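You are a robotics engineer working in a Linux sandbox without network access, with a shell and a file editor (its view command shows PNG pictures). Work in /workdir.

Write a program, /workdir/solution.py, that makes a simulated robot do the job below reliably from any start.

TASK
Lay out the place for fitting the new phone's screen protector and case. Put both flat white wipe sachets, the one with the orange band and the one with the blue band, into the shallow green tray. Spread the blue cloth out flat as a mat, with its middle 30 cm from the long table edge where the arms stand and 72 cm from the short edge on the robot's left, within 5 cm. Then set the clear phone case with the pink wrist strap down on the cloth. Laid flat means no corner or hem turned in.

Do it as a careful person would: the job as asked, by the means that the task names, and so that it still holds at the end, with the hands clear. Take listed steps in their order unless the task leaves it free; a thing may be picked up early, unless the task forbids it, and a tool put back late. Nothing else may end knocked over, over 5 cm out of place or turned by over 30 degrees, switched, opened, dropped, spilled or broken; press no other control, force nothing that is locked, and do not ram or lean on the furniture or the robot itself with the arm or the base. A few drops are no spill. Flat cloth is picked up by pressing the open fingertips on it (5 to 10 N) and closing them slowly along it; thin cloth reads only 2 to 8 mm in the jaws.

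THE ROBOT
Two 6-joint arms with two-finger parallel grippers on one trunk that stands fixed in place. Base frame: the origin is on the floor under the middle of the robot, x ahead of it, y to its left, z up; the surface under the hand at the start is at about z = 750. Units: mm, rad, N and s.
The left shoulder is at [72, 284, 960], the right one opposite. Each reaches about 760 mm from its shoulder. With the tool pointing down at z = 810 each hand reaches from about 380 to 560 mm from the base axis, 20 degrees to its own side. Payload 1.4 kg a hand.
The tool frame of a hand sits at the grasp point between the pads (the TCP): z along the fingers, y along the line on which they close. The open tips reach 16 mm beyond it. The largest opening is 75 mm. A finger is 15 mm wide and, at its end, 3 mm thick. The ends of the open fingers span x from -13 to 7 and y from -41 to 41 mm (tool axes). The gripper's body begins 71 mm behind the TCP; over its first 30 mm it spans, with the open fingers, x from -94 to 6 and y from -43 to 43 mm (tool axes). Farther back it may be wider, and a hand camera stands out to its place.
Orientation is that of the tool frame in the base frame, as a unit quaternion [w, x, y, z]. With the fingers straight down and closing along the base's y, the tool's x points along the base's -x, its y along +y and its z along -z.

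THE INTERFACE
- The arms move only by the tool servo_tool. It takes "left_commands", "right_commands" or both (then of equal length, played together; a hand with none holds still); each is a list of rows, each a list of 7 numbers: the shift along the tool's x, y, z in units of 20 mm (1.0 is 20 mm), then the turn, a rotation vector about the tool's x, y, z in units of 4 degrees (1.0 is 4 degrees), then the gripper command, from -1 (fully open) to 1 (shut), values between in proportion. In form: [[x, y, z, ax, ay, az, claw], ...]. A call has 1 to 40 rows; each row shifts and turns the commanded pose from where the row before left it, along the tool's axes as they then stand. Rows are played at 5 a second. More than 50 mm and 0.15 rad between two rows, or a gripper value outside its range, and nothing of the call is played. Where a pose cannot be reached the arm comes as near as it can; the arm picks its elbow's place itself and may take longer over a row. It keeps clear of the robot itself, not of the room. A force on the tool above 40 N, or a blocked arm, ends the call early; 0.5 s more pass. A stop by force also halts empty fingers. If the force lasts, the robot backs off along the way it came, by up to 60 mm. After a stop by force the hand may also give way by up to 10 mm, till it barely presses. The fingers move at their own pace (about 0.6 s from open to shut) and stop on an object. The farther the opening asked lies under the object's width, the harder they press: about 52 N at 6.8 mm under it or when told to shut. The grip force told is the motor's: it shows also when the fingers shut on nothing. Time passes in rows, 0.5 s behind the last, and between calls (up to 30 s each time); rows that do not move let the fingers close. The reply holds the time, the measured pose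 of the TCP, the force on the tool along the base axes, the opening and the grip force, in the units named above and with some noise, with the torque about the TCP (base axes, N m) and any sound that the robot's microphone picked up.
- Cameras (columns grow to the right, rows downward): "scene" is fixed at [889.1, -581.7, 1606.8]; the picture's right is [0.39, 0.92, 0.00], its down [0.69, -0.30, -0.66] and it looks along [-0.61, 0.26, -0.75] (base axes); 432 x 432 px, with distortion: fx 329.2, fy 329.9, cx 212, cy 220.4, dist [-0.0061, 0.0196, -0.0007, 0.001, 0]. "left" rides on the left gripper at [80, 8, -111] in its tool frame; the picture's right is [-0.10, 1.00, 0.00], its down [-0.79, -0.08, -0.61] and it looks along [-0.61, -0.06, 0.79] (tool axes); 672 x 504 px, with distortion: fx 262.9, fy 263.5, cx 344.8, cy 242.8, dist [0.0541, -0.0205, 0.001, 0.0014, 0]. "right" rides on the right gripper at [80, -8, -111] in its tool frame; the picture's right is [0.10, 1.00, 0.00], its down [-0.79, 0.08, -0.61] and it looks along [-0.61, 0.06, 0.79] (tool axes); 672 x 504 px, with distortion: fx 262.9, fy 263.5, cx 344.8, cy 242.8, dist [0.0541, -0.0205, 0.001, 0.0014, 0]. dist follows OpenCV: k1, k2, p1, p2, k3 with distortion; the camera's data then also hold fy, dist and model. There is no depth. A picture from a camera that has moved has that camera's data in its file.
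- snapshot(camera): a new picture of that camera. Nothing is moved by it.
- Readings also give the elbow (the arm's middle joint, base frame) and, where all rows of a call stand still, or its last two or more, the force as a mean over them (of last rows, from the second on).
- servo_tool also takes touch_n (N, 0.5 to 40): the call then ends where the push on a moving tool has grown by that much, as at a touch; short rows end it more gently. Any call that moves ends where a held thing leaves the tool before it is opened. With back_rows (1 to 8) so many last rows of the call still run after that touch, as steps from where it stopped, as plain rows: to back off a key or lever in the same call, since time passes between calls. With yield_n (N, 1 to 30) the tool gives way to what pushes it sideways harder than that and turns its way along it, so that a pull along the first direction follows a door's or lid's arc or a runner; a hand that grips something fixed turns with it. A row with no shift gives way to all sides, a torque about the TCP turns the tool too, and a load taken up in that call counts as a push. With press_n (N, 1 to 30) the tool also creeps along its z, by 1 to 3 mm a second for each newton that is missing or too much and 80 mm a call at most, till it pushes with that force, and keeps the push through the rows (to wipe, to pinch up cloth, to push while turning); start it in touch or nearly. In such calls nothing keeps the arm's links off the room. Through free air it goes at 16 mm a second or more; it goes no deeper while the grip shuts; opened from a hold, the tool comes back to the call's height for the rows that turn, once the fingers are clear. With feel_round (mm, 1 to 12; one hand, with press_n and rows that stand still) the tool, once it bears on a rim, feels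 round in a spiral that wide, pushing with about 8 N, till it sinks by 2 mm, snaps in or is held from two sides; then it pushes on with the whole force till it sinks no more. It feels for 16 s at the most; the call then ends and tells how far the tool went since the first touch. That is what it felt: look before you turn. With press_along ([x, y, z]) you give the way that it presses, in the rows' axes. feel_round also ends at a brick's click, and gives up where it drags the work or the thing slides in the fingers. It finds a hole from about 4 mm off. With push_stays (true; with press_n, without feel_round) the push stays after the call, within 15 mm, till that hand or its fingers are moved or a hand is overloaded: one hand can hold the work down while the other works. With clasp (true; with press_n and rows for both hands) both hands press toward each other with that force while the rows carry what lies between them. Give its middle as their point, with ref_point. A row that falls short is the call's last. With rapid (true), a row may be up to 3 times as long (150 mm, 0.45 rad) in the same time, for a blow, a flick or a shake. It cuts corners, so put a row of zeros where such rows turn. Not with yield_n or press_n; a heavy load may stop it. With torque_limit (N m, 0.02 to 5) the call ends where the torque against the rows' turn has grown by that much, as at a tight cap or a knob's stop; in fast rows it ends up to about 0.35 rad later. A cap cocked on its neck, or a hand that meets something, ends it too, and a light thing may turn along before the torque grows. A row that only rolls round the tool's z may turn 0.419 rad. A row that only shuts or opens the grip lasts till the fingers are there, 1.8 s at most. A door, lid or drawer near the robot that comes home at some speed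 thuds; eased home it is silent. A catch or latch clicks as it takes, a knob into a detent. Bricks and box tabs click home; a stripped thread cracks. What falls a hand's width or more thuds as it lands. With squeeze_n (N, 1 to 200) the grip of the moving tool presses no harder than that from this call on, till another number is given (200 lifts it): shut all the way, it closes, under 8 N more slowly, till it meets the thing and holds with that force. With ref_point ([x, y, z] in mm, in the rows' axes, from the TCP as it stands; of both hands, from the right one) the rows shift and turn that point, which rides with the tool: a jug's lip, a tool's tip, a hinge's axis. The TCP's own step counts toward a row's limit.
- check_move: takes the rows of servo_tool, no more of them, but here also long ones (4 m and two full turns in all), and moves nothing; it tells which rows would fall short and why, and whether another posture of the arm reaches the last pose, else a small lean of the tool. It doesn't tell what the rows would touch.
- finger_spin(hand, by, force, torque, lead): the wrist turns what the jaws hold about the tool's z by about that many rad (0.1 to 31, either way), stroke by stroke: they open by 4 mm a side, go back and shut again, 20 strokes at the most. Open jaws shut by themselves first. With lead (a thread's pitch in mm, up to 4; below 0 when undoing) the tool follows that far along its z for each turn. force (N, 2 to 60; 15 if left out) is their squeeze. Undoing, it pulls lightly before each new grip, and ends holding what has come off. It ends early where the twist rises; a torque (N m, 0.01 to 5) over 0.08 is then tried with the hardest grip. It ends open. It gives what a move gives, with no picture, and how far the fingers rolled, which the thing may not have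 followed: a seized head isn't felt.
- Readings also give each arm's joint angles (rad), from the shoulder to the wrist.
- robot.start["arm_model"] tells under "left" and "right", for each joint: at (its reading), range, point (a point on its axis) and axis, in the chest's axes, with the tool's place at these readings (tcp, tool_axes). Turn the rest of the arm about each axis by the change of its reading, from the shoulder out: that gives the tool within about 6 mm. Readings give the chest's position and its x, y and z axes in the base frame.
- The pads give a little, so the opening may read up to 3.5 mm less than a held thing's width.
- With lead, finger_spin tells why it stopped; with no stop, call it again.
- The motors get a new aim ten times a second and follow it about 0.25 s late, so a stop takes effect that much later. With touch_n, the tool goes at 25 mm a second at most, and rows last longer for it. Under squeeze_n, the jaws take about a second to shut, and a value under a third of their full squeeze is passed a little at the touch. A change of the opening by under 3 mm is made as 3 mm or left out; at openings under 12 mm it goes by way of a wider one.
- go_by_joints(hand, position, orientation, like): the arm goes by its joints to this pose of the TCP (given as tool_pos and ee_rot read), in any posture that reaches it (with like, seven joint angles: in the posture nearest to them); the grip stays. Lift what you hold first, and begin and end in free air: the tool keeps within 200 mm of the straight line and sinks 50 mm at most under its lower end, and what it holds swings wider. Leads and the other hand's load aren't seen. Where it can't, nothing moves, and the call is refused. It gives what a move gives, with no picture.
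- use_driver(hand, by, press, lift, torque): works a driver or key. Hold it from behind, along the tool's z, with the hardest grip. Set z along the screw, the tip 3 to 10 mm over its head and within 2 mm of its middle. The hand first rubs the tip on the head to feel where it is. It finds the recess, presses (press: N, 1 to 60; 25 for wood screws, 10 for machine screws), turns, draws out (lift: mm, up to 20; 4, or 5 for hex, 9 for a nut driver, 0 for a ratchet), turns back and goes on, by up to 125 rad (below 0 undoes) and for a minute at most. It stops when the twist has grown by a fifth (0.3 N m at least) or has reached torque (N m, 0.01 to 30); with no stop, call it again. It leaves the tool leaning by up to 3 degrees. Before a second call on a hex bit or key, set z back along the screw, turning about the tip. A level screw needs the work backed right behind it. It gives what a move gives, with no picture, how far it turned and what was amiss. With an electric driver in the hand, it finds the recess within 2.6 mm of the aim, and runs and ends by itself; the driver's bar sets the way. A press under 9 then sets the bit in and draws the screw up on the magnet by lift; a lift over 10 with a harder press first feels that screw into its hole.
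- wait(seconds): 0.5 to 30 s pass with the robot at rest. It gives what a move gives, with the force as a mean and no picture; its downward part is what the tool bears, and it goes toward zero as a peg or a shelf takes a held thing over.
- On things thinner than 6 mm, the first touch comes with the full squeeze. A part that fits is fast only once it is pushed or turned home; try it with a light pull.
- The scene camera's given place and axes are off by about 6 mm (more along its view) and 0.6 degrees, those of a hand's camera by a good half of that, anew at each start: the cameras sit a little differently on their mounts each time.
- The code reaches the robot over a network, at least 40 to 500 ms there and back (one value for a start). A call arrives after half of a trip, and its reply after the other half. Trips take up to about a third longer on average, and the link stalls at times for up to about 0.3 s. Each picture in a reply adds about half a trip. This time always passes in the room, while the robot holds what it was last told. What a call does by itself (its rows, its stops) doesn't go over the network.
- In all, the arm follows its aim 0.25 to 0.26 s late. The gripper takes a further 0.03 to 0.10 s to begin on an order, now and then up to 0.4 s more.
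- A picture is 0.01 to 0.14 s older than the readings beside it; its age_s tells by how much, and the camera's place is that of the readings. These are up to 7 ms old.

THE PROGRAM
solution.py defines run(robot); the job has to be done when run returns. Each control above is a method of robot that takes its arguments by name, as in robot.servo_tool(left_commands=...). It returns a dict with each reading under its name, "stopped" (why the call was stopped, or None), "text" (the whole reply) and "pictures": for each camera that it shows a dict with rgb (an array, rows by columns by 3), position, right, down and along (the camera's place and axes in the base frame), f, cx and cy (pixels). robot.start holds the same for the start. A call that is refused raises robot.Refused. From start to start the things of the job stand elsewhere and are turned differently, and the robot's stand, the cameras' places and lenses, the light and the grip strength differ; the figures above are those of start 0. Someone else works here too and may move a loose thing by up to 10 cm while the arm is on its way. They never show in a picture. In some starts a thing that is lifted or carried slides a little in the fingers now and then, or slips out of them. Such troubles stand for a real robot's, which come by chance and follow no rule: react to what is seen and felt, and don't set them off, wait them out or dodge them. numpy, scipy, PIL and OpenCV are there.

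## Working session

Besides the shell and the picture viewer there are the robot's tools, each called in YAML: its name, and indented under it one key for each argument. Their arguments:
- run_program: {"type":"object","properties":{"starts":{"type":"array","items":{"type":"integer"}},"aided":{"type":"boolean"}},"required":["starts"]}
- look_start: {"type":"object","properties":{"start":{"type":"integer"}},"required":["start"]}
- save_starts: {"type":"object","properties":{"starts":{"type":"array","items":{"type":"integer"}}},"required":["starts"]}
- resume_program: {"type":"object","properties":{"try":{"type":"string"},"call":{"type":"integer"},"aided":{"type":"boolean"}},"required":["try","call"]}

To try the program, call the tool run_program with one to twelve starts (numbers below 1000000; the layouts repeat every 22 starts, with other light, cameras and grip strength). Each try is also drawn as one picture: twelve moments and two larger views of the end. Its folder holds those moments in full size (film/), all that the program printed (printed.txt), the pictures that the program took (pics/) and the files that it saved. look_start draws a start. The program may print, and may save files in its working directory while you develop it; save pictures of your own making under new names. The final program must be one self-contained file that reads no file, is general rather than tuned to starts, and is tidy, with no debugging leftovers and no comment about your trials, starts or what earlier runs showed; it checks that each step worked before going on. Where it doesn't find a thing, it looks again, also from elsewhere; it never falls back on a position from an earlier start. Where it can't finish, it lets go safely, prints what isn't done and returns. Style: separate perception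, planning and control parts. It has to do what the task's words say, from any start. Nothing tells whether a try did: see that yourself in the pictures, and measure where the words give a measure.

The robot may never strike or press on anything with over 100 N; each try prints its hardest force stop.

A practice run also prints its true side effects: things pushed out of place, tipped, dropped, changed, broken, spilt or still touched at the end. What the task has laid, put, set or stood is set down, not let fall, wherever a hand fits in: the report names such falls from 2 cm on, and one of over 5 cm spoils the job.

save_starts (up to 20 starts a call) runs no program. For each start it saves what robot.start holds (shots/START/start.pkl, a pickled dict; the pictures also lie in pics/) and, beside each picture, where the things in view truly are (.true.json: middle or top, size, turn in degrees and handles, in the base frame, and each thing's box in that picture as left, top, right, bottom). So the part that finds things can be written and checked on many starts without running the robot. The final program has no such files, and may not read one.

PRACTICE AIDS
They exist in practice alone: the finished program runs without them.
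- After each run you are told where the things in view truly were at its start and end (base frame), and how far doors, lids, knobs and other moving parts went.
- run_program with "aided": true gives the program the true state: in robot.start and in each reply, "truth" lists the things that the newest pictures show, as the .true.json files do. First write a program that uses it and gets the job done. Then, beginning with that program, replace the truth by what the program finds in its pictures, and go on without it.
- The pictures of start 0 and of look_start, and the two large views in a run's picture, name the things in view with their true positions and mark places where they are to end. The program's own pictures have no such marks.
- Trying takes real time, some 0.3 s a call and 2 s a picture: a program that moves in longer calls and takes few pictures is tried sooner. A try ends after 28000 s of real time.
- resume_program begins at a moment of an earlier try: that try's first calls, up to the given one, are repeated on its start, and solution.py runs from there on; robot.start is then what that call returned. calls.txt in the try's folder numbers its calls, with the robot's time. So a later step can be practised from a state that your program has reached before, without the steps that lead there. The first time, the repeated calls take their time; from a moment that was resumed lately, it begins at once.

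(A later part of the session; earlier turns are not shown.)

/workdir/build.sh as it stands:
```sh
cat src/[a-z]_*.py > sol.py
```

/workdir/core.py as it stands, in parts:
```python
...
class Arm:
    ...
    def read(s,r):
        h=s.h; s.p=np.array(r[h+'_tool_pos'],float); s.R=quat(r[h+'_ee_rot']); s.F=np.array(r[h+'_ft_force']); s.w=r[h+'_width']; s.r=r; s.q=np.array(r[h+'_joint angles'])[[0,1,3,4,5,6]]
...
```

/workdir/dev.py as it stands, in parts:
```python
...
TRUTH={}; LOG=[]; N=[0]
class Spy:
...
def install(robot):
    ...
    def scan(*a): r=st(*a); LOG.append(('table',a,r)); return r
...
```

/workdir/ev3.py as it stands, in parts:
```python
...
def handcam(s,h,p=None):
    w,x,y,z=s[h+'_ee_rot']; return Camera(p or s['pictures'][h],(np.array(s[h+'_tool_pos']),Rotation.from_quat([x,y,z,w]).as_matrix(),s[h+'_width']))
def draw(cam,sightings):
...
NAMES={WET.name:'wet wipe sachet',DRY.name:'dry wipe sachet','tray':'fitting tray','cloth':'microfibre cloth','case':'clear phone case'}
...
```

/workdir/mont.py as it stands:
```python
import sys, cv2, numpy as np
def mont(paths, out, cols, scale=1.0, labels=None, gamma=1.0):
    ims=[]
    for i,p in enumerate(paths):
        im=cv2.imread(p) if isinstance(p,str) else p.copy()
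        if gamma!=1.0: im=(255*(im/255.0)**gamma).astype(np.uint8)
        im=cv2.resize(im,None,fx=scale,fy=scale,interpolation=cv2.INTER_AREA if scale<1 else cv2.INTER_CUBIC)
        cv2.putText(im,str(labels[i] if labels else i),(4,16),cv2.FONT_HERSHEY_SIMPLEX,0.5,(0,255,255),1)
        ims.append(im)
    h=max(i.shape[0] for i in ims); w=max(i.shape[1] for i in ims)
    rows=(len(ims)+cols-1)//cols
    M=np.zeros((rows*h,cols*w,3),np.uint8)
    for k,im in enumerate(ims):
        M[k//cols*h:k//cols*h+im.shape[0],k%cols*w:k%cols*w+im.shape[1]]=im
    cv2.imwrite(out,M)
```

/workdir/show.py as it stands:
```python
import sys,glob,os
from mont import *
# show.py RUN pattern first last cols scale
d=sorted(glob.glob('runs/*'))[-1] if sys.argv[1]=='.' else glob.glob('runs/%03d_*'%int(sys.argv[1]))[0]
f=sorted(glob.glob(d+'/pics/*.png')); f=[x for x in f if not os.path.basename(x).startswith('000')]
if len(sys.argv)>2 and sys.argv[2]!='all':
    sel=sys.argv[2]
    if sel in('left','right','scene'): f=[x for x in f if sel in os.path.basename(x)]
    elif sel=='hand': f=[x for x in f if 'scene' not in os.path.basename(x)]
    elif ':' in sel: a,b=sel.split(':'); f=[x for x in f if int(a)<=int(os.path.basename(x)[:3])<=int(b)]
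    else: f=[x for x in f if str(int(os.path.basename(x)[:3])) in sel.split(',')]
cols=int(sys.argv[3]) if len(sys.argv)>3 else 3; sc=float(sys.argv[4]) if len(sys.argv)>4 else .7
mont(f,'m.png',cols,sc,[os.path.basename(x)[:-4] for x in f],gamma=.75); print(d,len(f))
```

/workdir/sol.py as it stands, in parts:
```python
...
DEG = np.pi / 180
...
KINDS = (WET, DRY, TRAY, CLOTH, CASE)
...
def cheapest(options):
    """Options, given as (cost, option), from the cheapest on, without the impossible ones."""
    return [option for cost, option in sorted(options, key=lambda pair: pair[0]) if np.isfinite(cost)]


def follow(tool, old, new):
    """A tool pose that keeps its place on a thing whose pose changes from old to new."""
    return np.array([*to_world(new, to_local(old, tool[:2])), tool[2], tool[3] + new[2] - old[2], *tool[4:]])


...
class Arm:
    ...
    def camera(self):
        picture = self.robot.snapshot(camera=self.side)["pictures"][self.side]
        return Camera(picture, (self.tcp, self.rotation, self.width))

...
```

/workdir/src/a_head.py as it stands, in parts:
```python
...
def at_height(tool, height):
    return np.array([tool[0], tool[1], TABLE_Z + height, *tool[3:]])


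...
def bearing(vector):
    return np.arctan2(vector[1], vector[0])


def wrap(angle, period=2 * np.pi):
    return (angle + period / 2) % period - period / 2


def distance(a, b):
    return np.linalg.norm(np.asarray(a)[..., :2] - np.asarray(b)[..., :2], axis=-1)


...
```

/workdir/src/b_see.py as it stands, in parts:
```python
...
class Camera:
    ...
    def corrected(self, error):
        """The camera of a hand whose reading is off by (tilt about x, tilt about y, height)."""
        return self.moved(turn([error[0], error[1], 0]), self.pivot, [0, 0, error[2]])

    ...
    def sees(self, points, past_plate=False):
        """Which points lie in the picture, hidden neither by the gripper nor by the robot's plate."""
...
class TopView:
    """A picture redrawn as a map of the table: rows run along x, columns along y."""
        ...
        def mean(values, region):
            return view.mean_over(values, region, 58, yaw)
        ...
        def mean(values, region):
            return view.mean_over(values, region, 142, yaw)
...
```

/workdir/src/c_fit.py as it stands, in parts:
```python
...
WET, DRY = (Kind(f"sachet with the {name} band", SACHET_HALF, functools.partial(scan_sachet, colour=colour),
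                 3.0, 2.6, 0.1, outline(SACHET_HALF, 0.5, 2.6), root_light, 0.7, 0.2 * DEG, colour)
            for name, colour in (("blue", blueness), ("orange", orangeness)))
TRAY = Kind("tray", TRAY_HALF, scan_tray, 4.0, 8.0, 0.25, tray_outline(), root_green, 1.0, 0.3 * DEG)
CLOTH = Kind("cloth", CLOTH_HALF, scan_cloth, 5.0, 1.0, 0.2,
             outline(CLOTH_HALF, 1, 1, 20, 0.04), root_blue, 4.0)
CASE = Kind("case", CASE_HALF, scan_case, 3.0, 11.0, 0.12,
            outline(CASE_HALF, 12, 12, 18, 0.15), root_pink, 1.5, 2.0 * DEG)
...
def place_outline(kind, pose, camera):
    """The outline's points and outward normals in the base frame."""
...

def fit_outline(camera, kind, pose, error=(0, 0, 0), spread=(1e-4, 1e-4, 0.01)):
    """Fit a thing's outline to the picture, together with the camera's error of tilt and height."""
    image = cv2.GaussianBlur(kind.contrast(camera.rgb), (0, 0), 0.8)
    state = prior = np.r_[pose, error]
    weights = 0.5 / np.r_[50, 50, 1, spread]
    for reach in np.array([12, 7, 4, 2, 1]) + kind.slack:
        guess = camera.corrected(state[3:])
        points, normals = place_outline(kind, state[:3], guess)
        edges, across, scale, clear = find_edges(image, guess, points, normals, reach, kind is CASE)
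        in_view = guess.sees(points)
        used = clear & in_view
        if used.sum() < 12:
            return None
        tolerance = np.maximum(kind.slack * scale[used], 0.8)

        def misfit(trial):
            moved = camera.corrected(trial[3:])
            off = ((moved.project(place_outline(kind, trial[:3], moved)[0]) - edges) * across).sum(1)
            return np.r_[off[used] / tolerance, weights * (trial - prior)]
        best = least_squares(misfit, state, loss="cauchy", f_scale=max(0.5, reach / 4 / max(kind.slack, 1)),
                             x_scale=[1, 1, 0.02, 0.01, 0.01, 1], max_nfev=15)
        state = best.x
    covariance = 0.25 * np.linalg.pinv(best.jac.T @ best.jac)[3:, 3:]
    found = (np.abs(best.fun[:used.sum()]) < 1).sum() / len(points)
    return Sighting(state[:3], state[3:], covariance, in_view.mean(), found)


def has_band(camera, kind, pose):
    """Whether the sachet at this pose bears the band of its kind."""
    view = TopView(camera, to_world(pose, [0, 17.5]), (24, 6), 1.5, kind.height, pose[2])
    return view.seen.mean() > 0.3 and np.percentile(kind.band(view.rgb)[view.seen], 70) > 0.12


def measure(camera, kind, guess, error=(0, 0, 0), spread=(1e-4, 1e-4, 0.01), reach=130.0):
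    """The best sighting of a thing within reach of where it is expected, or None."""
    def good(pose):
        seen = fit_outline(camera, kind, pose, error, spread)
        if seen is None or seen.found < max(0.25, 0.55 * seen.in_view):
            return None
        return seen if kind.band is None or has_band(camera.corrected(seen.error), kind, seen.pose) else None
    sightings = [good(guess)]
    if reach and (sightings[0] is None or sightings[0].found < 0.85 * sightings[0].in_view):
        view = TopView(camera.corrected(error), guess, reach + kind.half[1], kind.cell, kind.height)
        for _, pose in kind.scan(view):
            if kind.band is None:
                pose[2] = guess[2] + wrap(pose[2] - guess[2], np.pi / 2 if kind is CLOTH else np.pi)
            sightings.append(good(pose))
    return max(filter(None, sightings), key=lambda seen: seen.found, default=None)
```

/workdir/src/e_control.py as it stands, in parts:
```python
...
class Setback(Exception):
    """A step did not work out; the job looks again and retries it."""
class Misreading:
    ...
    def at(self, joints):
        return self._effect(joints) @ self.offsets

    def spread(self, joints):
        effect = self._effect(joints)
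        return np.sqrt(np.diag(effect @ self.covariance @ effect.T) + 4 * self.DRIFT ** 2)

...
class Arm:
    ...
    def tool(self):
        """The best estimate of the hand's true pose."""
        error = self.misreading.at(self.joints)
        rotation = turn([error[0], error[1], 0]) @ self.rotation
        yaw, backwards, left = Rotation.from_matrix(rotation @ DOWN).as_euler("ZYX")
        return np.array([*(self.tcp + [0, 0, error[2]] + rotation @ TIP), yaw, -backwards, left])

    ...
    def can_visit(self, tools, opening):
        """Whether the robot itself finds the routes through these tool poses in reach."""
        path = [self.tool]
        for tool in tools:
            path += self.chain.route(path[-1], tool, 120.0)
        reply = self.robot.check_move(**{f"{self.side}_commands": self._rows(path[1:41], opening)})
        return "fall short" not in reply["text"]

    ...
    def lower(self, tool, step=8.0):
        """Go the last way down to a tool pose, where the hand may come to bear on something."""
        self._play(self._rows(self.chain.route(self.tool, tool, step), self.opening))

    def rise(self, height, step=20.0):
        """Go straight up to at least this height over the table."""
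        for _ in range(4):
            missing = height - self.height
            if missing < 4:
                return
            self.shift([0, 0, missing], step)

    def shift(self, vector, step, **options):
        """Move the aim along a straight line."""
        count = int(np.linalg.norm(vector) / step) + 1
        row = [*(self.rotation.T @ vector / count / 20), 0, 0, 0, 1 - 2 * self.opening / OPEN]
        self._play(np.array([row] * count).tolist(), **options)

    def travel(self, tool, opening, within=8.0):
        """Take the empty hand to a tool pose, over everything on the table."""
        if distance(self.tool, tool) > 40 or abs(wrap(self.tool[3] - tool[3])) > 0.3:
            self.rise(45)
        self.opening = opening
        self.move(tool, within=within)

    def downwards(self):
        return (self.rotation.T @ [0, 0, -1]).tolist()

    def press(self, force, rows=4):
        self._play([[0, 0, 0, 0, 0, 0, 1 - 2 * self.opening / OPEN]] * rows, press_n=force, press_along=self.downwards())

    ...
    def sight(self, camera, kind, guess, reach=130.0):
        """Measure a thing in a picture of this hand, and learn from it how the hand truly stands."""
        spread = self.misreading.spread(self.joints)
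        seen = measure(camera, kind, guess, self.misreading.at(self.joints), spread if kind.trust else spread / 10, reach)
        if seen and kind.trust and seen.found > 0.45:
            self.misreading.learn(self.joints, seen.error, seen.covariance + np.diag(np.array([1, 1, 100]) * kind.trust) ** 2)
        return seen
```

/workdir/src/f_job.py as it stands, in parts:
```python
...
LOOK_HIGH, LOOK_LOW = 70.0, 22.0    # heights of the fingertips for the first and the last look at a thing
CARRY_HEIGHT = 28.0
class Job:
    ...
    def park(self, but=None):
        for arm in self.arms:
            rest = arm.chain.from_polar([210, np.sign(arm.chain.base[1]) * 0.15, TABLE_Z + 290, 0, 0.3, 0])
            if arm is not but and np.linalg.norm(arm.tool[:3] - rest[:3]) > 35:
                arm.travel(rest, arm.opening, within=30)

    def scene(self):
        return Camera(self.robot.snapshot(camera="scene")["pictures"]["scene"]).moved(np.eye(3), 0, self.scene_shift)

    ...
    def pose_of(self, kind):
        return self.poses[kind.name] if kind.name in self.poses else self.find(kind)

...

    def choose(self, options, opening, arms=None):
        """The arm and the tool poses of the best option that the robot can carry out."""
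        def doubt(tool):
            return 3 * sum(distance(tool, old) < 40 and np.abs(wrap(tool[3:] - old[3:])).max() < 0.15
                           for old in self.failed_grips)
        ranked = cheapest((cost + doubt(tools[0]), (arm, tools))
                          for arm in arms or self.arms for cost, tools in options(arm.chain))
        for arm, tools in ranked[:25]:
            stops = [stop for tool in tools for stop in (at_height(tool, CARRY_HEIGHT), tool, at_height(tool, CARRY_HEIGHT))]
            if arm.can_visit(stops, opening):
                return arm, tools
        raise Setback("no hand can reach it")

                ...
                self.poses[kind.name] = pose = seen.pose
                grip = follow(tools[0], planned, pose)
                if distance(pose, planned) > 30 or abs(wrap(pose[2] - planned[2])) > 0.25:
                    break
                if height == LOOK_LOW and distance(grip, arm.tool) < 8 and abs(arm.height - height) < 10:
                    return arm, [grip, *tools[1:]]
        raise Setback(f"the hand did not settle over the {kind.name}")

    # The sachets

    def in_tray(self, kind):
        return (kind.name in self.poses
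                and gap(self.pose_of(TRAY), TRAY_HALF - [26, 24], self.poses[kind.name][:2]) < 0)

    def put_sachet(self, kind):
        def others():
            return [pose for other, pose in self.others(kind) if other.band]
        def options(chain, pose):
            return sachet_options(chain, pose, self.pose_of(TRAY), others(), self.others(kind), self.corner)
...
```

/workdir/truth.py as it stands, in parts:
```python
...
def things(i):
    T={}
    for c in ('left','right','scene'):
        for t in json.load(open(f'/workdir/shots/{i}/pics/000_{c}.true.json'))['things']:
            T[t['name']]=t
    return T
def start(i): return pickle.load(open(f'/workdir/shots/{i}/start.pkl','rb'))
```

run_program:
  starts: [9,18]

```text
start 9: the program ran to its end; ended at 84 s after 165 calls; force stops 0; side effects: none; picture: runs/015_start9/film.png
truly, at the start (base frame, mm): dry wipe sachet middle [218.0, -38.0, 751.0], turned 118.0 degrees; fitting tray middle [445.0, -37.0, 756.0], turned 130.0 degrees; wet wipe sachet middle [293.0, -126.0, 751.0], turned -41.0 degrees; microfibre cloth middle [142.0, -287.0, 751.0], its own corners [[135.0, -180.0, 751.0], [39.0, -292.0, 751.0], [148.0, -390.0, 751.0], [244.0, -278.0, 751.0]], 100% lying open; clear middle patch top [127.0, -509.0, 750.0], turned -135.0 degrees; clear phone case middle [605.0, -133.0, 758.0], turned -178.0 degrees; new phone middle [465.0, -429.0, 755.0], turned -135.0 degrees; felt squeegee middle [371.0, -633.0, 753.0], turned -123.0 degrees; wrist strap middle [563.0, -276.0, 754.0]; screen protector middle [594.0, -93.0, 751.0], turned 145.0 degrees; backing film middle [597.0, -95.0, 751.0], turned 145.0 degrees; paper sleeve middle [603.0, -81.0, 752.0]; strap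 collar middle [604.0, -240.0, 756.0], turned to -0.8 degrees (shut -95.0, open 95.0); card holder middle [-32.0, -614.0, 752.0], turned -137.0 degrees
truly, at the end (base frame, mm): dry wipe sachet middle [218.0, -38.0, 751.0], turned 118.0 degrees; fitting tray middle [445.0, -37.0, 756.0], turned 130.0 degrees; wet wipe sachet middle [215.0, -148.0, 751.0], turned -24.0 degrees; microfibre cloth middle [142.0, -287.0, 751.0], its own corners [[135.0, -180.0, 751.0], [39.0, -292.0, 751.0], [148.0, -390.0, 751.0], [244.0, -278.0, 751.0]], 100% lying open; clear middle patch top [127.0, -509.0, 750.0], turned -135.0 degrees; clear phone case middle [605.0, -133.0, 758.0], turned -178.0 degrees; new phone middle [465.0, -429.0, 755.0], turned -135.0 degrees; wrist strap middle [563.0, -276.0, 754.0]
truly, parts that move: strap collar turns from -95 (shut) to 95 (open) degrees: -0.8 at the start, -0.8 to -0.8 on the way, -0.8 at the end; strap ring turns from -55 (shut) to 105 (open) degrees: 0.1 at the start, 0.1 to 0.1 on the way, 0.1 at the end

start 18: the program ran to its end; ended at 77 s after 51 calls; force stops 0; side effects: none; picture: runs/015_start18/film.png
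truly, at the start (base frame, mm): dry wipe sachet middle [272.0, 274.0, 751.0], turned 67.0 degrees; fitting tray middle [407.0, 162.0, 756.0], turned -173.0 degrees; wet wipe sachet middle [298.0, 102.0, 751.0], turned 64.0 degrees; microfibre cloth middle [354.0, -102.0, 751.0], its own corners [[272.0, -31.0, 751.0], [284.0, -179.0, 751.0], [431.0, -171.0, 751.0], [419.0, -24.0, 751.0]], 100% lying open; clear middle patch top [500.0, -270.0, 750.0], turned -90.0 degrees; clear phone case middle [572.0, 334.0, 758.0], turned -133.0 degrees; screen protector middle [536.0, 354.0, 751.0], turned -170.0 degrees; backing film middle [540.0, 355.0, 751.0], turned -170.0 degrees; paper sleeve middle [534.0, 369.0, 752.0]; wrist strap middle [643.0, 203.0, 754.0]; trapezium card middle [336.0, -491.0, 750.0], turned -85.0 degrees; card holder middle [462.0, -457.0, 752.0], turned -92.0 degrees; triangle card middle [420.0, -481.0, 751.0], turned -54.0 degrees; strap collar middle [647.0, 258.0, 756.0], turned to -0.8 degrees (shut -95.0, open 95.0); circle card middle [400.0, -503.0, 750.0], turned -90.0 degrees; star card middle [360.0, -513.0, 751.0], turned -90.0 degrees
truly, at the end (base frame, mm): dry wipe sachet middle [409.0, 124.0, 755.0], turned 6.0 degrees; fitting tray middle [407.0, 162.0, 756.0], turned -173.0 degrees; wet wipe sachet middle [403.0, 202.0, 755.0], turned 96.0 degrees; microfibre cloth middle [354.0, -102.0, 751.0], its own corners [[272.0, -31.0, 751.0], [284.0, -179.0, 751.0], [431.0, -171.0, 751.0], [419.0, -24.0, 751.0]], 100% lying open; clear middle patch top [500.0, -270.0, 750.0], turned -90.0 degrees; clear phone case middle [572.0, 334.0, 758.0], turned -133.0 degrees; trapezium card middle [336.0, -491.0, 750.0], turned -85.0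 degrees; star card middle [360.0, -513.0, 751.0], turned -90.0 degrees; triangle card middle [420.0, -481.0, 751.0], turned -54.0 degrees; circle card middle [400.0, -503.0, 750.0], turned -90.0 degrees; card holder middle [462.0, -457.0, 752.0], turned -92.0 degrees; paper sleeve middle [534.0, 369.0, 752.0]; screen protector middle [536.0, 354.0, 751.0], turned -170.0 degrees; backing film middle [540.0, 355.0, 751.0], turned -170.0 degrees; square card middle [300.0, -608.0, 750.0], turned -80.0 degrees; clear wrapper middle [433.0, -583.0, 752.0]
truly, parts that move: strap collar turns from -95 (shut) to 95 (open) degrees: -0.8 at the start, -0.8 to -0.8 on the way, -0.8 at the end
```

```bash
cd /workdir && cut -c1-150 runs/015_start18/out.txt | head -42; echo; cut -c1-230 runs/015_start9/out.txt | awk '/check:/{n++; if(n>4) next} {print}' | head -50
```

```text
  1 l  9r (267 331 h288 y9 p17.3 s0.3) w74.9 F[ 0 -2 -4]  
  2 r  9r (268 -331 h290 y-9 p16.8 s-0.4) w74.9 F[2 2 0]  
    find tray (398 170 5)
  4 l 12r (373 82 h174 y20 p0.1 s-0.1) w0.0 F[-4  4 -1]  
  5  see tray (404 166 7) e[-0.3 -5.1 -2.9] 1.00/1.00 guess (398 170 5)
  6 l 12r (381 77 h163 y89 p0.3 s0.7) w0.0 F[ 1 -1  0]  
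  7  see tray (403 165 7) e[ 0.4 -4.  -4.3] 0.57/0.59 guess (398 170 5)
  8 l 13r (264 329 h289 y10 p17.9 s-0.2) w0.0 F[ 3 -1  2]  
    find tray (398 170 5)
    survey {'tray': '(402 166 5)', 'e blue band': '(289 106 60)', 'orange band': '(259 277 60)', 'cloth': '(345 -95 0)', 'case': '(565 337 -130)'} cor
    chose left (289 106 h0 y-30 p0.0 s0.0) (398 203 h4 y5 p0.0 s0.0)
 12 l 12r (282 107 h73 y-30 p-0.4 s0.1) w74.9 F[-2  3  2]  
 13  see e blue band (296 114 64) e[-0.7 -5.5 -3.9] 1.00/1.00 guess (289 106 60)
 14 l  2r (297 108 h22 y-27 p0.7 s-0.1) w74.9 F[-1  0  1]  
 15 l  1r (296 113 h20 y-26 p0.3 s0.0) w74.9 F[ 0 -1  2]  
 16  see e blue band (296 114 64) e[-0.3 -5.4 -1.8] 1.00/1.00 guess (296 114 64)
 17 l  4r (295 114 h0 y-26 p-0.2 s0.4) w74.9 F[-3  1  6]  
 18 l  4r (295 114 h-0 y-26 p-0.4 s0.3) w74.9 F[-3  1 11] press_n=10 
 19 l 11r (296 115 h-0 y-26 p-0.5 s0.4) w53.8 F[-2  1 11] squeeze_n=25 
 20 l  6r (292 117 h7 y-26 p-1.3 s0.5) w53.8 F[ 1  0 -3]  
 21 l  5r (291 118 h27 y-25 p-1.7 s0.5) w53.8 F[ 0  0 -2]  
 22 l 10r (400 199 h35 y5 p0.8 s-0.6) w53.8 F[-5  1  0]  
 23 l  1r (398 204 h28 y5 p-0.0 s-0.3) w53.8 F[-2 -2  0]  
 24  see tray (403 168 7) e[ 1.4 -4.1 -0.6] 0.76/0.82 guess (402 166 5)
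 25 l  2r (400 203 h26 y7 p-0.3 s-0.0) w53.8 F[1 0 1]  
 26 l  4r (399 205 h5 y7 p0.3 s0.0) w53.8 F[0 0 4]  
 27 l  4r (399 206 h5 y8 p0.4 s0.0) w67.1 F[ 1 -2  3]  
 28 l  5r (392 208 h38 y8 p-0.8 s0.3) w67.1 F[ 1  0 -3]  
 29 l  2r (392 208 h50 y8 p-0.9 s0.5) w67.1 F[-1 -1 -2]  
    chose left (259 277 h0 y60 p0.0 s0.0) (408 130 h4 y7 p0.0 s0.0)
 32 l  9r (266 276 h74 y60 p0.7 s-0.7) w74.9 F[3 0 2]  
 33  see orange band (268 273 67) e[ 3.6 -3.9 -1.6] 1.00/1.00 guess (259 277 60)
 34 l  2r (267 274 h22 y67 p0.3 s-0.1) w74.9 F[0 0 3]  
 35  see orange band (269 271 67) e[ 3.5 -3.9 -0.6] 1.00/1.00 guess (268 273 67)
 36 l  4r (267 272 h0 y68 p0.4 s0.3) w74.9 F[-2  2 11]  
 37 l  4r (267 272 h0 y68 p0.3 s0.5) w74.9 F[-4  3 15] press_n=10 
 38 l 11r (268 271 h0 y68 p0.1 s0.5) w49.1 F[-2  2 13] squeeze_n=25 
 39 l  6r (262 269 h15 y68 p-0.2 s1.1) w49.1 F[-1  0 -2]  
 40 l  3r (263 269 h28 y68 p-0.2 s1.1) w49.1 F[ 1  0 -2]  
 41 l 20r (411 129 h36 y8 p0.9 s-0.3) w49.1 F[-4  2  1]  
 42 l  1r (408 130 h27 y7 p-0.3 s0.4) w49.1 F[-7  3  2]  
 43  see tray (402 167 7) e[ 0.4 -4.6 -1.4] 0.76/0.80 guess (403 168 7)

  1 l 17r (271 330 h292 y9 p17.5 s0.2) w75.0 F[ 1 -1  2]  
  2 r  6r (272 -332 h290 y-9 p17.4 s0.4) w75.0 F[ 3 -2  5]  
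    find tray (454 -42 130)
  4 r 11r (418 -137 h170 y20 p0.1 s-0.2) w0.0 F[-9 -6 -3]  
  5  see tray (481 -16 129) e[  0.3  -6.3 -23.9] 0.51/0.88 guess (454 -42 130)
  6 r 12r (435 -130 h155 y84 p1.5 s-1.8) w0.0 F[5 2 0]  
  7  see tray (447 -38 126) e[-4.2  1.7 -7.8] 0.79/0.82 guess (454 -42 130)
  8 r 15r (266 -334 h305 y-7 p15.7 s-1.1) w0.0 F[-1  2 -2]  
    find tray (454 -42 130)
    survey {'tray': '(466 -26 130)', 'e blue band': '(313 -113 -45)', 'orange band': '(238 -29 120)', 'cloth': '(165 -275 45)', 'case': '(622 -122 -175)'} corner (476 236 -47) mat [ 151.3 -473. ] shift [ 9.8 15.   0. ]
    chose left (313 -113 h0 y-45 p12.0 s0.0) (436 -50 h4 y-50 p12.0 s0.0)
 12 l 22r (307 -115 h75 y-45 p12.5 s-0.8) w75.0 F[-5 10  0]  
 13  see e blue band (294 -128 -44) e[ 0.6 -3.4 -1.2] 1.00/1.00 guess (313 -113 -45)
 14 l  2r (294 -126 h25 y-44 p12.2 s0.3) w75.0 F[-3  6  1]  
 15  see e blue band (220 -146 -27) e[ 1.1 -1.6 -0.9] 1.00/1.00 guess (294 -128 -44)
  check: right hand would fall short: row 2, 3, 4, 5, 6, 7, 8, 9, 10 (row 2: the arm would meet the other arm; short by 41.0 mm and 0.105 rad; another posture 
  check: right hand would fall short: row 2, 3, 4, 5, 6, 7, 8, 9, 10 (row 2: the arm would meet the other arm; short by 40.0 mm and 0.07 rad; another posture o
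  check: right hand would fall short: row 2, 3, 4, 5, 6, 7, 8, 9, 10, 11, 12, 13, 14 (row 2: the arm would meet the other arm; short by 41.0 mm and 0.105 rad; 
  check: right hand would fall short: row 2, 3, 4, 5, 6, 7, 8, 9, 10, 11, 12, 13, 14 (row 2: the arm would meet the other arm; short by 40.0 mm and 0.07 rad; n
!!! SETBACK 40 no hand can reach it
 41 l  2r (293 -126 h25 y-44 p11.0 s-0.4) w75.0 F[-1  2  2]  
 42 l  2r (290 -119 h31 y-44 p9.2 s0.2) w75.0 F[ 4 -6 -2]  
 43 l  1r (292 -121 h52 y-44 p9.6 s0.1) w75.0 F[ 2 -4 -2]  
 44 r  2r (265 -335 h305 y-7 p15.6 s-1.2) w75.0 F[1 0 2]  
!!! SETBACK 69 no hand can reach it
 70 l  2r (292 -121 h52 y-44 p9.6 s0.1) w75.0 F[ 0  0 -1]  
 71 r  2r (265 -335 h305 y-7 p15.6 s-1.2) w75.0 F[1 0 1]  
!!! SETBACK 96 no hand can reach it
 97 l  2r (292 -122 h53 y-44 p9.6 s0.0) w75.0 F[ 0  1 -2]  
 98 r  2r (265 -335 h305 y-7 p15.6 s-1.2) w75.0 F[1 0 0]  
    chose left (238 -29 h0 y-60 p0.0 s0.0) (436 -50 h4 y-50 p12.0 s0.0)
100 l  4r (239 -30 h71 y-59 p0.3 s-0.1) w75.0 F[ 2 -3 -2]  
101  see orange band (216 -40 115) e[ 1.2 -4.  -0.7] 1.00/1.00 guess (238 -29 120)
102 l  2r (223 -40 h41 y-64 p1.3 s0.2) w75.0 F[1 1 2]  
103 l  1r (223 -40 h41 y-64 p1.3 s0.3) w75.0 F[0 0 1]  
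104 l  1r (223 -40 h41 y-64 p1.3 s0.3) w75.0 F[0 1 0]  
105 l  1r (223 -40 h41 y-64 p1.3 s0.3) w75.0 F[0 0 2]  
!!! SETBACK 105 the left hand fell short of its aim
106 l  2r (223 -40 h41 y-64 p1.3 s0.3) w75.0 F[1 1 2]  
107 l  1r (221 -36 h43 y-64 p0.2 s0.3) w75.0 F[ 0  2 -2]  
108 l  1r (220 -36 h46 y-64 p-0.2 s0.2) w75.0 F[ 1 -1 -2]  
109 r  2r (264 -335 h305 y-7 p15.6 s-1.2) w75.0 F[1 0 1]  
!!! SETBACK 134 no hand can reach it
135 l  2r (221 -37 h47 y-64 p-0.1 s0.3) w75.0 F[ 1  0 -1]  
136 r  2r (264 -335 h305 y-7 p15.6 s-1.2) w75.0 F[2 0 0]  
!!! SETBACK 161 no hand can reach it
162 l  2r (221 -37 h47 y-64 p0.1 s0.3) w75.0 F[ 0  0 -1]  
163 r  2r (264 -335 h305 y-7 p15.6 s-1.2) w75.0 F[2 0 1]  
164 l 19r (267 332 h287 y8 p16.5 s-0.0) w75.0 F[ 0 -2 -4]  
```

```bash
cd /workdir && cat > sl.py <<'E'
# sl.py RUN_START calls cols scale : show logged sightings
import sys,pickle,glob
from ev3 import *
def load(run):
    d=glob.glob('runs/*%s'%run)[-1]; L=pickle.load(open(d+'/log.pkl','rb'))
    for e in L:
        for c in ([e[3]] if e[0]=='sight' else [e[1][0],*e[1][1]]): c.rgb=c.rgb.astype(np.float32)
    return L
K={k.name:k for k in KINDS}
if __name__=='__main__':
    L=load(sys.argv[1]); want=list(map(int,sys.argv[2].split(',')))
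    S=[e for e in L if e[0]=='sight' and e[1] in want]
    mont([draw(e[3],[(K[e[2]],e[6])])[:400] for e in S],'m.png',int(sys.argv[3]) if len(sys.argv)>3 else 2,float(sys.argv[4]) if len(sys.argv)>4 else 1,[e[1] for e in S])
E
python3 sl.py 15_start9 5,7,15,101
```

```text
(no output)
```

View /workdir/m.png

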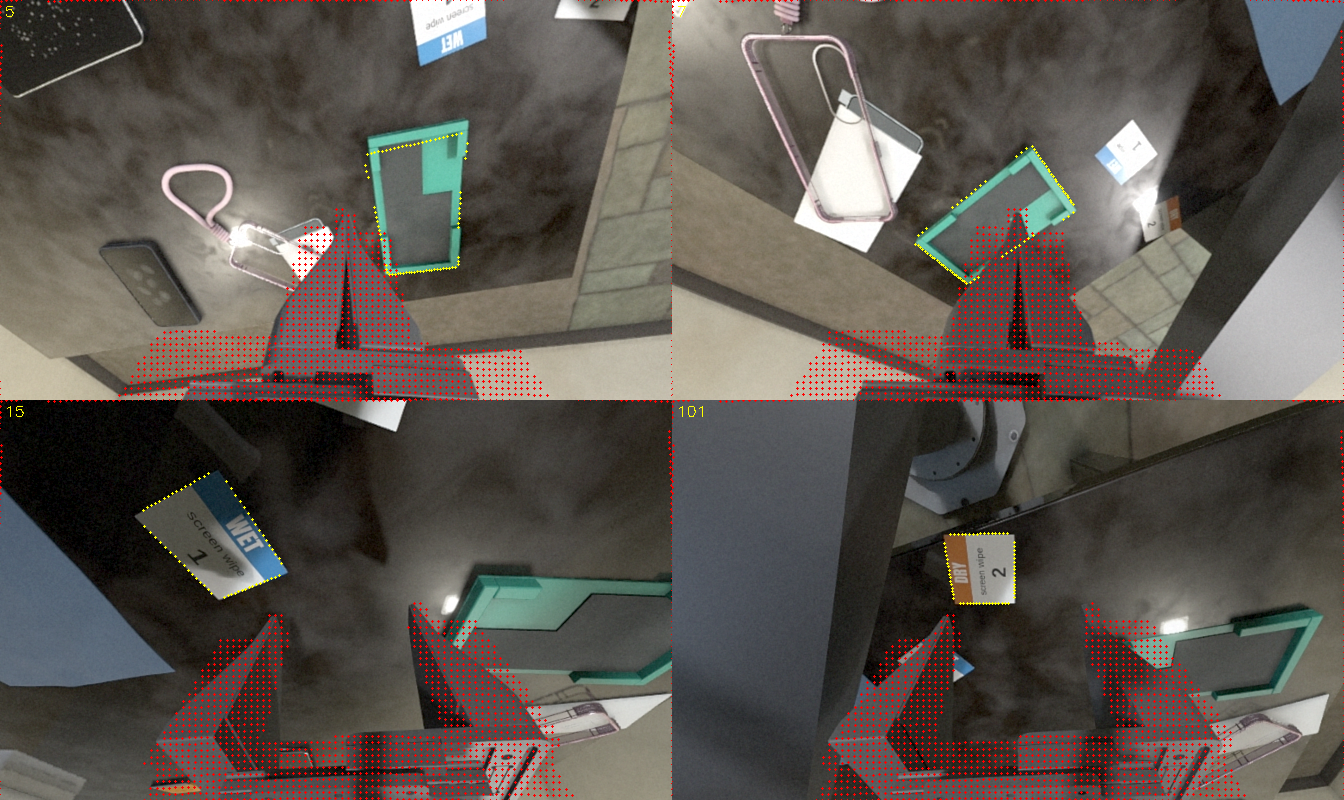

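```bash
cd /workdir && python3 - <<'E'
s=open('src/c_fit.py').read()
s=s.replace('''def fit_outline(camera, kind, pose, error=(0, 0, 0), spread=(1e-4, 1e-4, 0.01)):''','''def fit_outline(camera, kind, pose, error, spread, reaches):''')
s=s.replace("np.array([12, 7, 4, 2, 1]) + kind.slack","np.array(reaches) + kind.slack")
a=s.index('def measure(')
s=s[:a]+'''def measure(camera, kind, guess, error, spread, reach=130.0):
    """The best sighting of a thing within reach of where it is expected, or None."""
    def starts():
        yield guess
        if reach:
            view = TopView(camera.corrected(error), guess, reach + kind.half[1], kind.cell, kind.height)
            for _, pose in kind.scan(view):
                if kind.band is None:
                    pose[2] = guess[2] + wrap(pose[2] - guess[2], np.pi / 2 if kind is CLOTH else np.pi)
                yield pose

    def plausible(seen):
        return (seen is not None and seen.found >= max(0.25, 0.65 * seen.in_view)
                and (np.abs(seen.error - error) < 4 * np.array(spread)).all()
                and (kind.band is None or has_band(camera.corrected(seen.error), kind, seen.pose)))
    best = None
    for pose in starts():
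        for reaches in ((10, 6, 3, 2, 1), (26, 18, 12, 7, 4, 2, 1)):
            seen = fit_outline(camera, kind, pose, error, spread, reaches)
            if plausible(seen) and (best is None or seen.found > best.found):
                best = seen
            if best and best.found > 0.85 * best.in_view:
                return best
    return best


'''
open('src/c_fit.py','w').write(s)
E
sh build.sh; cat > ev4.py <<'E'
from ev3 import *; import json
rng=np.random.default_rng(0); R={k.name:[] for k in KINDS}
for i in range(int(sys.argv[1]),102,2):
  s=start(i); T=things(i)
  for h in('left','right'):
    cam=handcam(s,h); e=np.zeros(3); sp=np.array([.05,.05,8]); 
    for k in (TRAY,WET,DRY,CLOTH,CASE):
        t=T[NAMES[k.name]]; g=np.array([*t['centre'][:2],t.get('yaw',T['clear middle patch']['yaw']+4.5)*DEG])
        vis=cam.sees(place_outline(k,g,cam)[0]).mean()
        if vis<.7 or distance(g,cam.position)>330: continue
        if k is CLOTH and sp[0]>.04: continue
        f=measure(cam,k,g+rng.normal(0,1,3)*[12,12,.08],e,sp/(1 if k.trust else 10))
        st='none' if f is None else 'ok' if distance(f.pose,g)<28 and abs(wrap(f.pose[2]-g[2]))<.13 else 'WRONG'
        R[k.name].append(st=='ok')
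        if st!='ok': print(i,h,k.name[-11:],st,'vis %.2f d%d'%(vis,distance(g,cam.position)),'' if f is None else '%s %s %.2f/%.2f'%((f.pose-g)*[1,1,57],f.error*[57,57,1],f.found,f.in_view))
        if f and k is TRAY: e=f.error; sp=np.array([.025,.025,5])
print({k[-11:]:(sum(v),len(v)) for k,v in R.items()})
E
export OMP_NUM_THREADS=1; (python3 ev4.py 0 > o1.txt &  python3 ev4.py 1 > o2.txt; wait); cat o1.txt o2.txt
```

```text
2 left cloth none vis 1.00 d233 
6 left cloth none vis 1.00 d262 
8 left cloth none vis 1.00 d285 
10 left cloth none vis 1.00 d260 
12 left cloth none vis 0.95 d245 
14 left cloth none vis 0.97 d260 
18 left cloth none vis 1.00 d278 
20 left cloth none vis 1.00 d280 
24 left cloth none vis 1.00 d267 
28 left cloth none vis 1.00 d247 
30 left cloth none vis 0.95 d248 
32 left cloth none vis 1.00 d272 
36 left cloth none vis 1.00 d309 
40 left cloth none vis 1.00 d251 
46 left cloth none vis 1.00 d279 
54 left cloth none vis 1.00 d270 
56 left cloth none vis 1.00 d276 
58 left cloth none vis 0.96 d251 
62 left cloth none vis 1.00 d246 
64 left cloth none vis 1.00 d273 
72 left cloth none vis 1.00 d281 
74 left cloth none vis 1.00 d293 
76 left cloth none vis 1.00 d254 
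78 left cloth none vis 0.99 d264 
80 left cloth none vis 1.00 d287 
84 left cloth none vis 1.00 d249 
86 left cloth none vis 1.00 d285 
96 left cloth none vis 0.95 d257 
98 left cloth none vis 1.00 d303 
100 left cloth none vis 1.00 d294 
{'e blue band': (90, 90), 'orange band': (52, 52), 'tray': (44, 44), 'cloth': (4, 34), 'case': (0, 0)}
1 left orange band WRONG vis 0.73 d46 [  39.8 -125.6  -54.5] [-0.7 -9.4  6.8] 0.61/0.94
1 left cloth none vis 1.00 d258 
3 left cloth none vis 1.00 d248 
11 left cloth none vis 1.00 d216 
19 left cloth none vis 1.00 d272 
25 left cloth none vis 1.00 d258 
27 right cloth none vis 0.70 d81 
33 left cloth none vis 1.00 d280 
41 left cloth none vis 1.00 d258 
47 left cloth none vis 1.00 d275 
55 left cloth none vis 1.00 d224 
59 left cloth none vis 1.00 d296 
63 left cloth none vis 1.00 d297 
85 left cloth none vis 1.00 d261 
85 right e blue band WRONG vis 0.83 d245 [ 47.1 -14.5  -1.6] [ -3.1 -10.1 -21.7] 0.66/0.77
91 left cloth none vis 1.00 d308 
99 left cloth none vis 1.00 d222 
{'e blue band': (86, 87), 'orange band': (32, 33), 'tray': (33, 33), 'cloth': (8, 23), 'case': (0, 0)}
```

```bash
cd /workdir && python3 - <<'E'
s=open('src/c_fit.py').read()
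s=s.replace("seen = fit_outline(camera, kind, pose, error, spread, reaches)","seen = fit_outline(camera, kind, pose, error, np.array(spread) / (1 if kind.trust else 3), reaches)")
s=s.replace("max(0.25, 0.65 * seen.in_view)","max(0.22, 0.72 * seen.in_view)")
open('src/c_fit.py','w').write(s)
s=open('src/e_control.py').read()
s=s.replace('''        spread = self.misreading.spread(self.joints)
        seen = measure(camera, kind, guess, self.misreading.at(self.joints), spread if kind.trust else spread / 10, reach)
''','''        seen = measure(camera, kind, guess, self.misreading.at(self.joints), self.misreading.spread(self.joints), reach)
''')
open('src/e_control.py','w').write(s)
s=open('src/f_job.py').read()
a=s.index('    def choose('); b=s.index('    # The sachets')
s=s[:a]+'''    def feasible(self, arm, tools, opening):
        stops = [stop for tool in tools for stop in (at_height(tool, CARRY_HEIGHT), tool, at_height(tool, CARRY_HEIGHT))]
        return arm.can_visit(stops, opening)

    def choose(self, options, opening, arms=None):
        """The arm and the tool poses of the best option that the robot can carry out."""
        def doubt(arm, tool):
            tried = sum(distance(tool, old) < 40 and np.abs(wrap(tool[3:] - old[3:])).max() < 0.15
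                        for old in self.failed_grips)
            at_hand = distance(tool, arm.tool) < 120 and abs(wrap(tool[3] - arm.tool[3])) < 0.6
            return 2 * tried - at_hand
        ranked = cheapest((cost + doubt(arm, tools[0]), (arm, tools))
                          for arm in arms or self.arms for cost, tools in options(arm.chain) if np.isfinite(cost))
        blocked = []
        for arm, tools in ranked[:150]:
            if not any(tools[0] is grip for grip in blocked):
                self.park(but=arm)
                if self.feasible(arm, tools, opening):
                    return arm, tools
                if not self.feasible(arm, tools[:1], opening):
                    blocked.append(tools[0])
        raise Setback("no hand can reach it")

    def approach(self, kind, options, opening):
        """Bring a hand just over its grip on a thing, which is measured anew on the way down."""
        arm, height = None, LOOK_HIGH
        for _ in range(9):
            pose = self.pose_of(kind)
            if arm is None:
                planned = pose
                arm, tools = self.choose(lambda chain: options(chain, planned), opening)
                if distance(tools[0], arm.tool) > 40 or np.abs(wrap(tools[0][3:] - arm.tool[3:])).max() > 0.3:
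                    height = LOOK_HIGH
            grip = follow(tools[0], planned, pose)
            arm.travel(at_height(grip, height), opening, within=12 if height == LOOK_HIGH else 4)
            seen = arm.sight(arm.camera(), kind, pose)
            if seen is None:
                self.not_there.append((kind.name, self.poses.pop(kind.name)))
                self.failed_grips.append(grip)
                raise Setback(f"the {kind.name} is not where it was expected")
            self.poses[kind.name] = seen.pose
            grip = follow(tools[0], planned, seen.pose)
            shifted = distance(seen.pose, planned) > 12 or abs(wrap(seen.pose[2] - planned[2])) > 0.15
            if shifted or not self.feasible(arm, [grip, *tools[1:]], opening):
                arm = None
            elif height == LOOK_LOW and distance(grip, arm.tool) < 8 and abs(arm.height - height) < 10:
                return arm, [grip, *tools[1:]]
            height = LOOK_LOW
        raise Setback(f"the hand did not settle over the {kind.name}")

'''+s[b:]
open('src/f_job.py','w').write(s)
E
sh build.sh; sed -i 's|sp/(1 if k.trust else 10)|sp|' ev4.py; export OMP_NUM_THREADS=1; (python3 ev4.py 0 > o1.txt &  python3 ev4.py 1 > o2.txt; wait); cat o1.txt o2.txt
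cat > solution.py <<'E'
import sys; sys.path.insert(0,'/workdir')
from dev import *
def run(robot):
    robot=install(robot); j=Job(robot); L,R=j.arms
    def rep(tag):
        j.scene(); t=TRUTH['microfibre cloth']; c=np.array(t['own_corners'])
        print('CLOTH',tag,t['centre'],'open',t['lies_open'],'top',t['top_z'],'sides',distance(c,np.roll(c,1,0)),'yaw %.0f'%(bearing(c[2]-c[1])/DEG)); return np.array(t['centre'][:2])
    try:
        j.park(); c=rep('start')
        for off,op,F,d,step in [((0,0),75,4,(60,-100),8),((0,0),75,4,(0,100),8),((0,0),40,4,(-60,-80),8),((-45,0),50,4,(80,0),8),((0,40),50,4,(-80,0),8),((0,0),75,8,(50,80),15),((-45,30),30,4,(0,-100),8)]:
            t=np.array([*(c+off),750,0,0,0]); R.travel(at_height(t,20),op,4); R.lower(at_height(t,-2)); R.press(F,3)
            R.shift(np.array([*d,0.]),step,press_n=F,press_along=R.downwards()); R.rise(30,10); R.camera(); c2=rep(str((off,op,F,d))); print('    moved',c2-c); c=c2
    except Exception: traceback.print_exc(file=sys.stdout)
E
```

```text
2 left cloth none vis 1.00 d233 
6 left cloth none vis 1.00 d262 
8 left cloth WRONG vis 1.00 d285 [-34.6   6.8  -3. ] [ 1.4  3.7 -2.4] 0.97/1.00
12 left cloth WRONG vis 0.95 d245 [-26.9   7.8  -3.8] [ -1.7   1.4 -11.8] 0.94/0.99
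28 left cloth WRONG vis 1.00 d247 [-25.7  19.4  -0.8] [ 1.5  2.4 -3.4] 0.99/1.00
30 left cloth WRONG vis 0.95 d248 [-32.1   5.   -3.5] [ 1.4  3.8 -8.7] 0.94/0.96
34 left cloth WRONG vis 1.00 d263 [-30.7  11.8  -2.4] [-1.6  3.2 -6. ] 0.96/1.00
74 left cloth WRONG vis 1.00 d293 [-30.6   7.3  -3.1] [ 0.6  3.3 -2. ] 0.97/1.00
86 left cloth WRONG vis 1.00 d285 [-28.5  14.9   0.8] [  2.2   3.1 -14. ] 0.95/1.00
100 left cloth WRONG vis 1.00 d294 [-30.8   9.2  -3.9] [ -2.2   1.3 -14.7] 0.95/1.00
{'e blue band': (90, 90), 'orange band': (52, 52), 'tray': (44, 44), 'cloth': (24, 34), 'case': (0, 0)}
1 left orange band none vis 0.73 d46 
11 left cloth none vis 1.00 d216 
17 left cloth none vis 1.00 d231 
25 left cloth WRONG vis 1.00 d258 [-30.   13.2  -1.2] [ 1.8  4.2 -4.1] 0.99/1.00
33 left cloth none vis 1.00 d280 
39 left cloth none vis 1.00 d264 
41 left cloth none vis 1.00 d258 
45 left cloth none vis 1.00 d208 
55 left cloth none vis 1.00 d224 
61 left cloth none vis 1.00 d261 
77 left cloth none vis 1.00 d238 
85 right e blue band WRONG vis 0.83 d245 [ 47.1 -14.5  -1.6] [ -3.1 -10.1 -21.7] 0.66/0.77
89 left cloth none vis 1.00 d249 
91 left cloth WRONG vis 1.00 d308 [-26.5  12.6   0. ] [ 1.5  4.5 -5.8] 0.95/1.00
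99 left cloth none vis 1.00 d222 
{'e blue band': (86, 87), 'orange band': (32, 33), 'tray': (33, 33), 'cloth': (10, 23), 'case': (0, 0)}
```

run_program:
  starts: [18]
  aided: true

```text
start 18: the program ran to its end; ended at 79 s after 68 calls; force stops 0; side effects: none; picture: runs/016_start18/film.png
truly, at the start (base frame, mm): dry wipe sachet middle [272.0, 274.0, 751.0], turned 67.0 degrees; fitting tray middle [407.0, 162.0, 756.0], turned -173.0 degrees; wet wipe sachet middle [298.0, 102.0, 751.0], turned 64.0 degrees; microfibre cloth middle [354.0, -102.0, 751.0], its own corners [[272.0, -31.0, 751.0], [284.0, -179.0, 751.0], [431.0, -171.0, 751.0], [419.0, -24.0, 751.0]], 100% lying open; clear middle patch top [500.0, -270.0, 750.0], turned -90.0 degrees; clear phone case middle [572.0, 334.0, 758.0], turned -133.0 degrees; screen protector middle [536.0, 354.0, 751.0], turned -170.0 degrees; backing film middle [540.0, 355.0, 751.0], turned -170.0 degrees; paper sleeve middle [534.0, 369.0, 752.0]; wrist strap middle [643.0, 203.0, 754.0]; trapezium card middle [336.0, -491.0, 750.0], turned -85.0 degrees; card holder middle [462.0, -457.0, 752.0], turned -92.0 degrees; triangle card middle [420.0, -481.0, 751.0], turned -54.0 degrees; strap collar middle [647.0, 258.0, 756.0], turned to -0.8 degrees (shut -95.0, open 95.0); circle card middle [400.0, -503.0, 750.0], turned -90.0 degrees; star card middle [360.0, -513.0, 751.0], turned -90.0 degrees
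truly, at the end (base frame, mm): dry wipe sachet middle [272.0, 274.0, 751.0], turned 67.0 degrees; fitting tray middle [407.0, 162.0, 756.0], turned -173.0 degrees; wet wipe sachet middle [298.0, 102.0, 751.0], turned 64.0 degrees; microfibre cloth middle [376.0, -181.0, 751.0], its own corners [[269.0, -172.0, 751.0], [364.0, -284.0, 751.0], [479.0, -191.0, 751.0], [383.0, -79.0, 751.0]], 100% lying open; clear middle patch top [500.0, -270.0, 750.0], turned -90.0 degrees; clear phone case middle [572.0, 334.0, 758.0], turned -133.0 degrees; card holder middle [462.0, -457.0, 752.0], turned -92.0 degrees; triangle card middle [420.0, -481.0, 751.0], turned -54.0 degrees; circle card middle [400.0, -503.0, 750.0], turned -90.0 degrees; star card middle [360.0, -513.0, 751.0], turned -90.0 degrees; paper sleeve middle [534.0, 369.0, 752.0]; new phone middle [682.0, 26.0, 755.0], turned -90.0 degrees; screen protector middle [536.0, 354.0, 751.0], turned -170.0 degrees; backing film middle [540.0, 355.0, 751.0], turned -170.0 degrees; clear wrapper middle [433.0, -583.0, 752.0]; square card middle [300.0, -608.0, 750.0], turned -80.0 degrees
truly, parts that move: strap collar turns from -95 (shut) to 95 (open) degrees: -0.8 at the start, -0.8 to -0.8 on the way, -0.8 at the end
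```

```bash
cd /workdir && grep -E 'CLOTH|moved|press_n|SETB|Error' $(ls -d runs/* | tail -1)/out.txt | cut -c1-170; python3 show.py . right 4 .6
```

```text
CLOTH start [354.0, -102.0, 751.0] open 1.0 top 752.0 sides [147.2 148.5 147.2 147.5] yaw 3
  7 r  3r (356 -100 h0 y-0 p0.3 s0.2) w74.9 F[0 0 6] press_n=4 
  8 r 15r (408 -198 h-0 y-1 p-1.0 s0.5) w74.9 F[-5  2  7] press_n=4 
CLOTH ((0, 0), 75, 4, (60, -100)) [399.0, -197.0, 751.0] open 1.0 top 752.0 sides [147.1 147.9 147.1 147.9] yaw 10
    moved [ 45. -95.]
 16 r  3r (405 -194 h1 y-0 p1.1 s0.3) w74.9 F[0 0 4] press_n=4 
 17 r 13r (406 -102 h-0 y-0 p1.4 s-0.7) w74.9 F[-7 -5  7] press_n=4 
CLOTH ((0, 0), 75, 4, (0, 100)) [400.0, -110.0, 751.0] open 1.0 top 752.0 sides [147.3 146.9 147.3 146.9] yaw 10
    moved [ 1. 87.]
 25 r  3r (403 -107 h1 y-0 p0.9 s0.6) w40.2 F[3 2 2] press_n=4 
 26 r 13r (361 -175 h1 y-0 p4.0 s3.1) w39.8 F[ 4  4 10] press_n=4 
CLOTH ((0, 0), 40, 4, (-60, -80)) [350.0, -181.0, 751.0] open 1.0 top 752.0 sides [147.4 146.8 147.2 147.8] yaw 7
    moved [-50. -71.]
 34 r  3r (308 -179 h-0 y-0 p0.8 s0.2) w49.9 F[-1 -1  6] press_n=4 
 35 r 11r (375 -180 h-1 y-0 p-1.4 s-0.6) w49.9 F[-5  0  6] press_n=4 
CLOTH ((-45, 0), 50, 4, (80, 0)) [405.0, -172.0, 751.0] open 1.0 top 752.0 sides [147.3 147.2 147.3 147.2] yaw 24
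    moved [55.  9.]
 44 r  3r (406 -130 h0 y0 p0.3 s0.0) w49.9 F[-1 -1  6] press_n=4 
 45 r 11r (346 -124 h1 y-0 p3.8 s1.0) w49.9 F[ 5  0 10] press_n=4 
CLOTH ((0, 40), 50, 4, (-80, 0)) [333.0, -172.0, 751.0] open 1.0 top 752.0 sides [147.2 147.1 147.2 147.1] yaw 24
    moved [-72.   0.]
 53 r  3r (336 -170 h0 y-0 p0.8 s0.6) w74.9 F[-2  1  6] press_n=8 
 54 r  7r (377 -100 h-1 y0 p-1.0 s-0.6) w74.9 F[-5 -4  8] press_n=8 
CLOTH ((0, 0), 75, 8, (50, 80)) [375.0, -105.0, 751.0] open 1.0 top 752.0 sides [147.2 146.7 147.6 148. ] yaw 25
    moved [42. 67.]
 63 r  3r (333 -71 h1 y-0 p1.0 s0.8) w30.0 F[-1 -1  3] press_n=4 
 64 r 13r (338 -154 h-0 y-0 p1.5 s4.1) w30.0 F[ 1  4 10] press_n=4 
CLOTH ((-45, 30), 30, 4, (0, -100)) [376.0, -181.0, 751.0] open 1.0 top 752.0 sides [147.1 146.9 147.9 147.5] yaw 39
    moved [  1. -76.]
runs/016_start18 7
```

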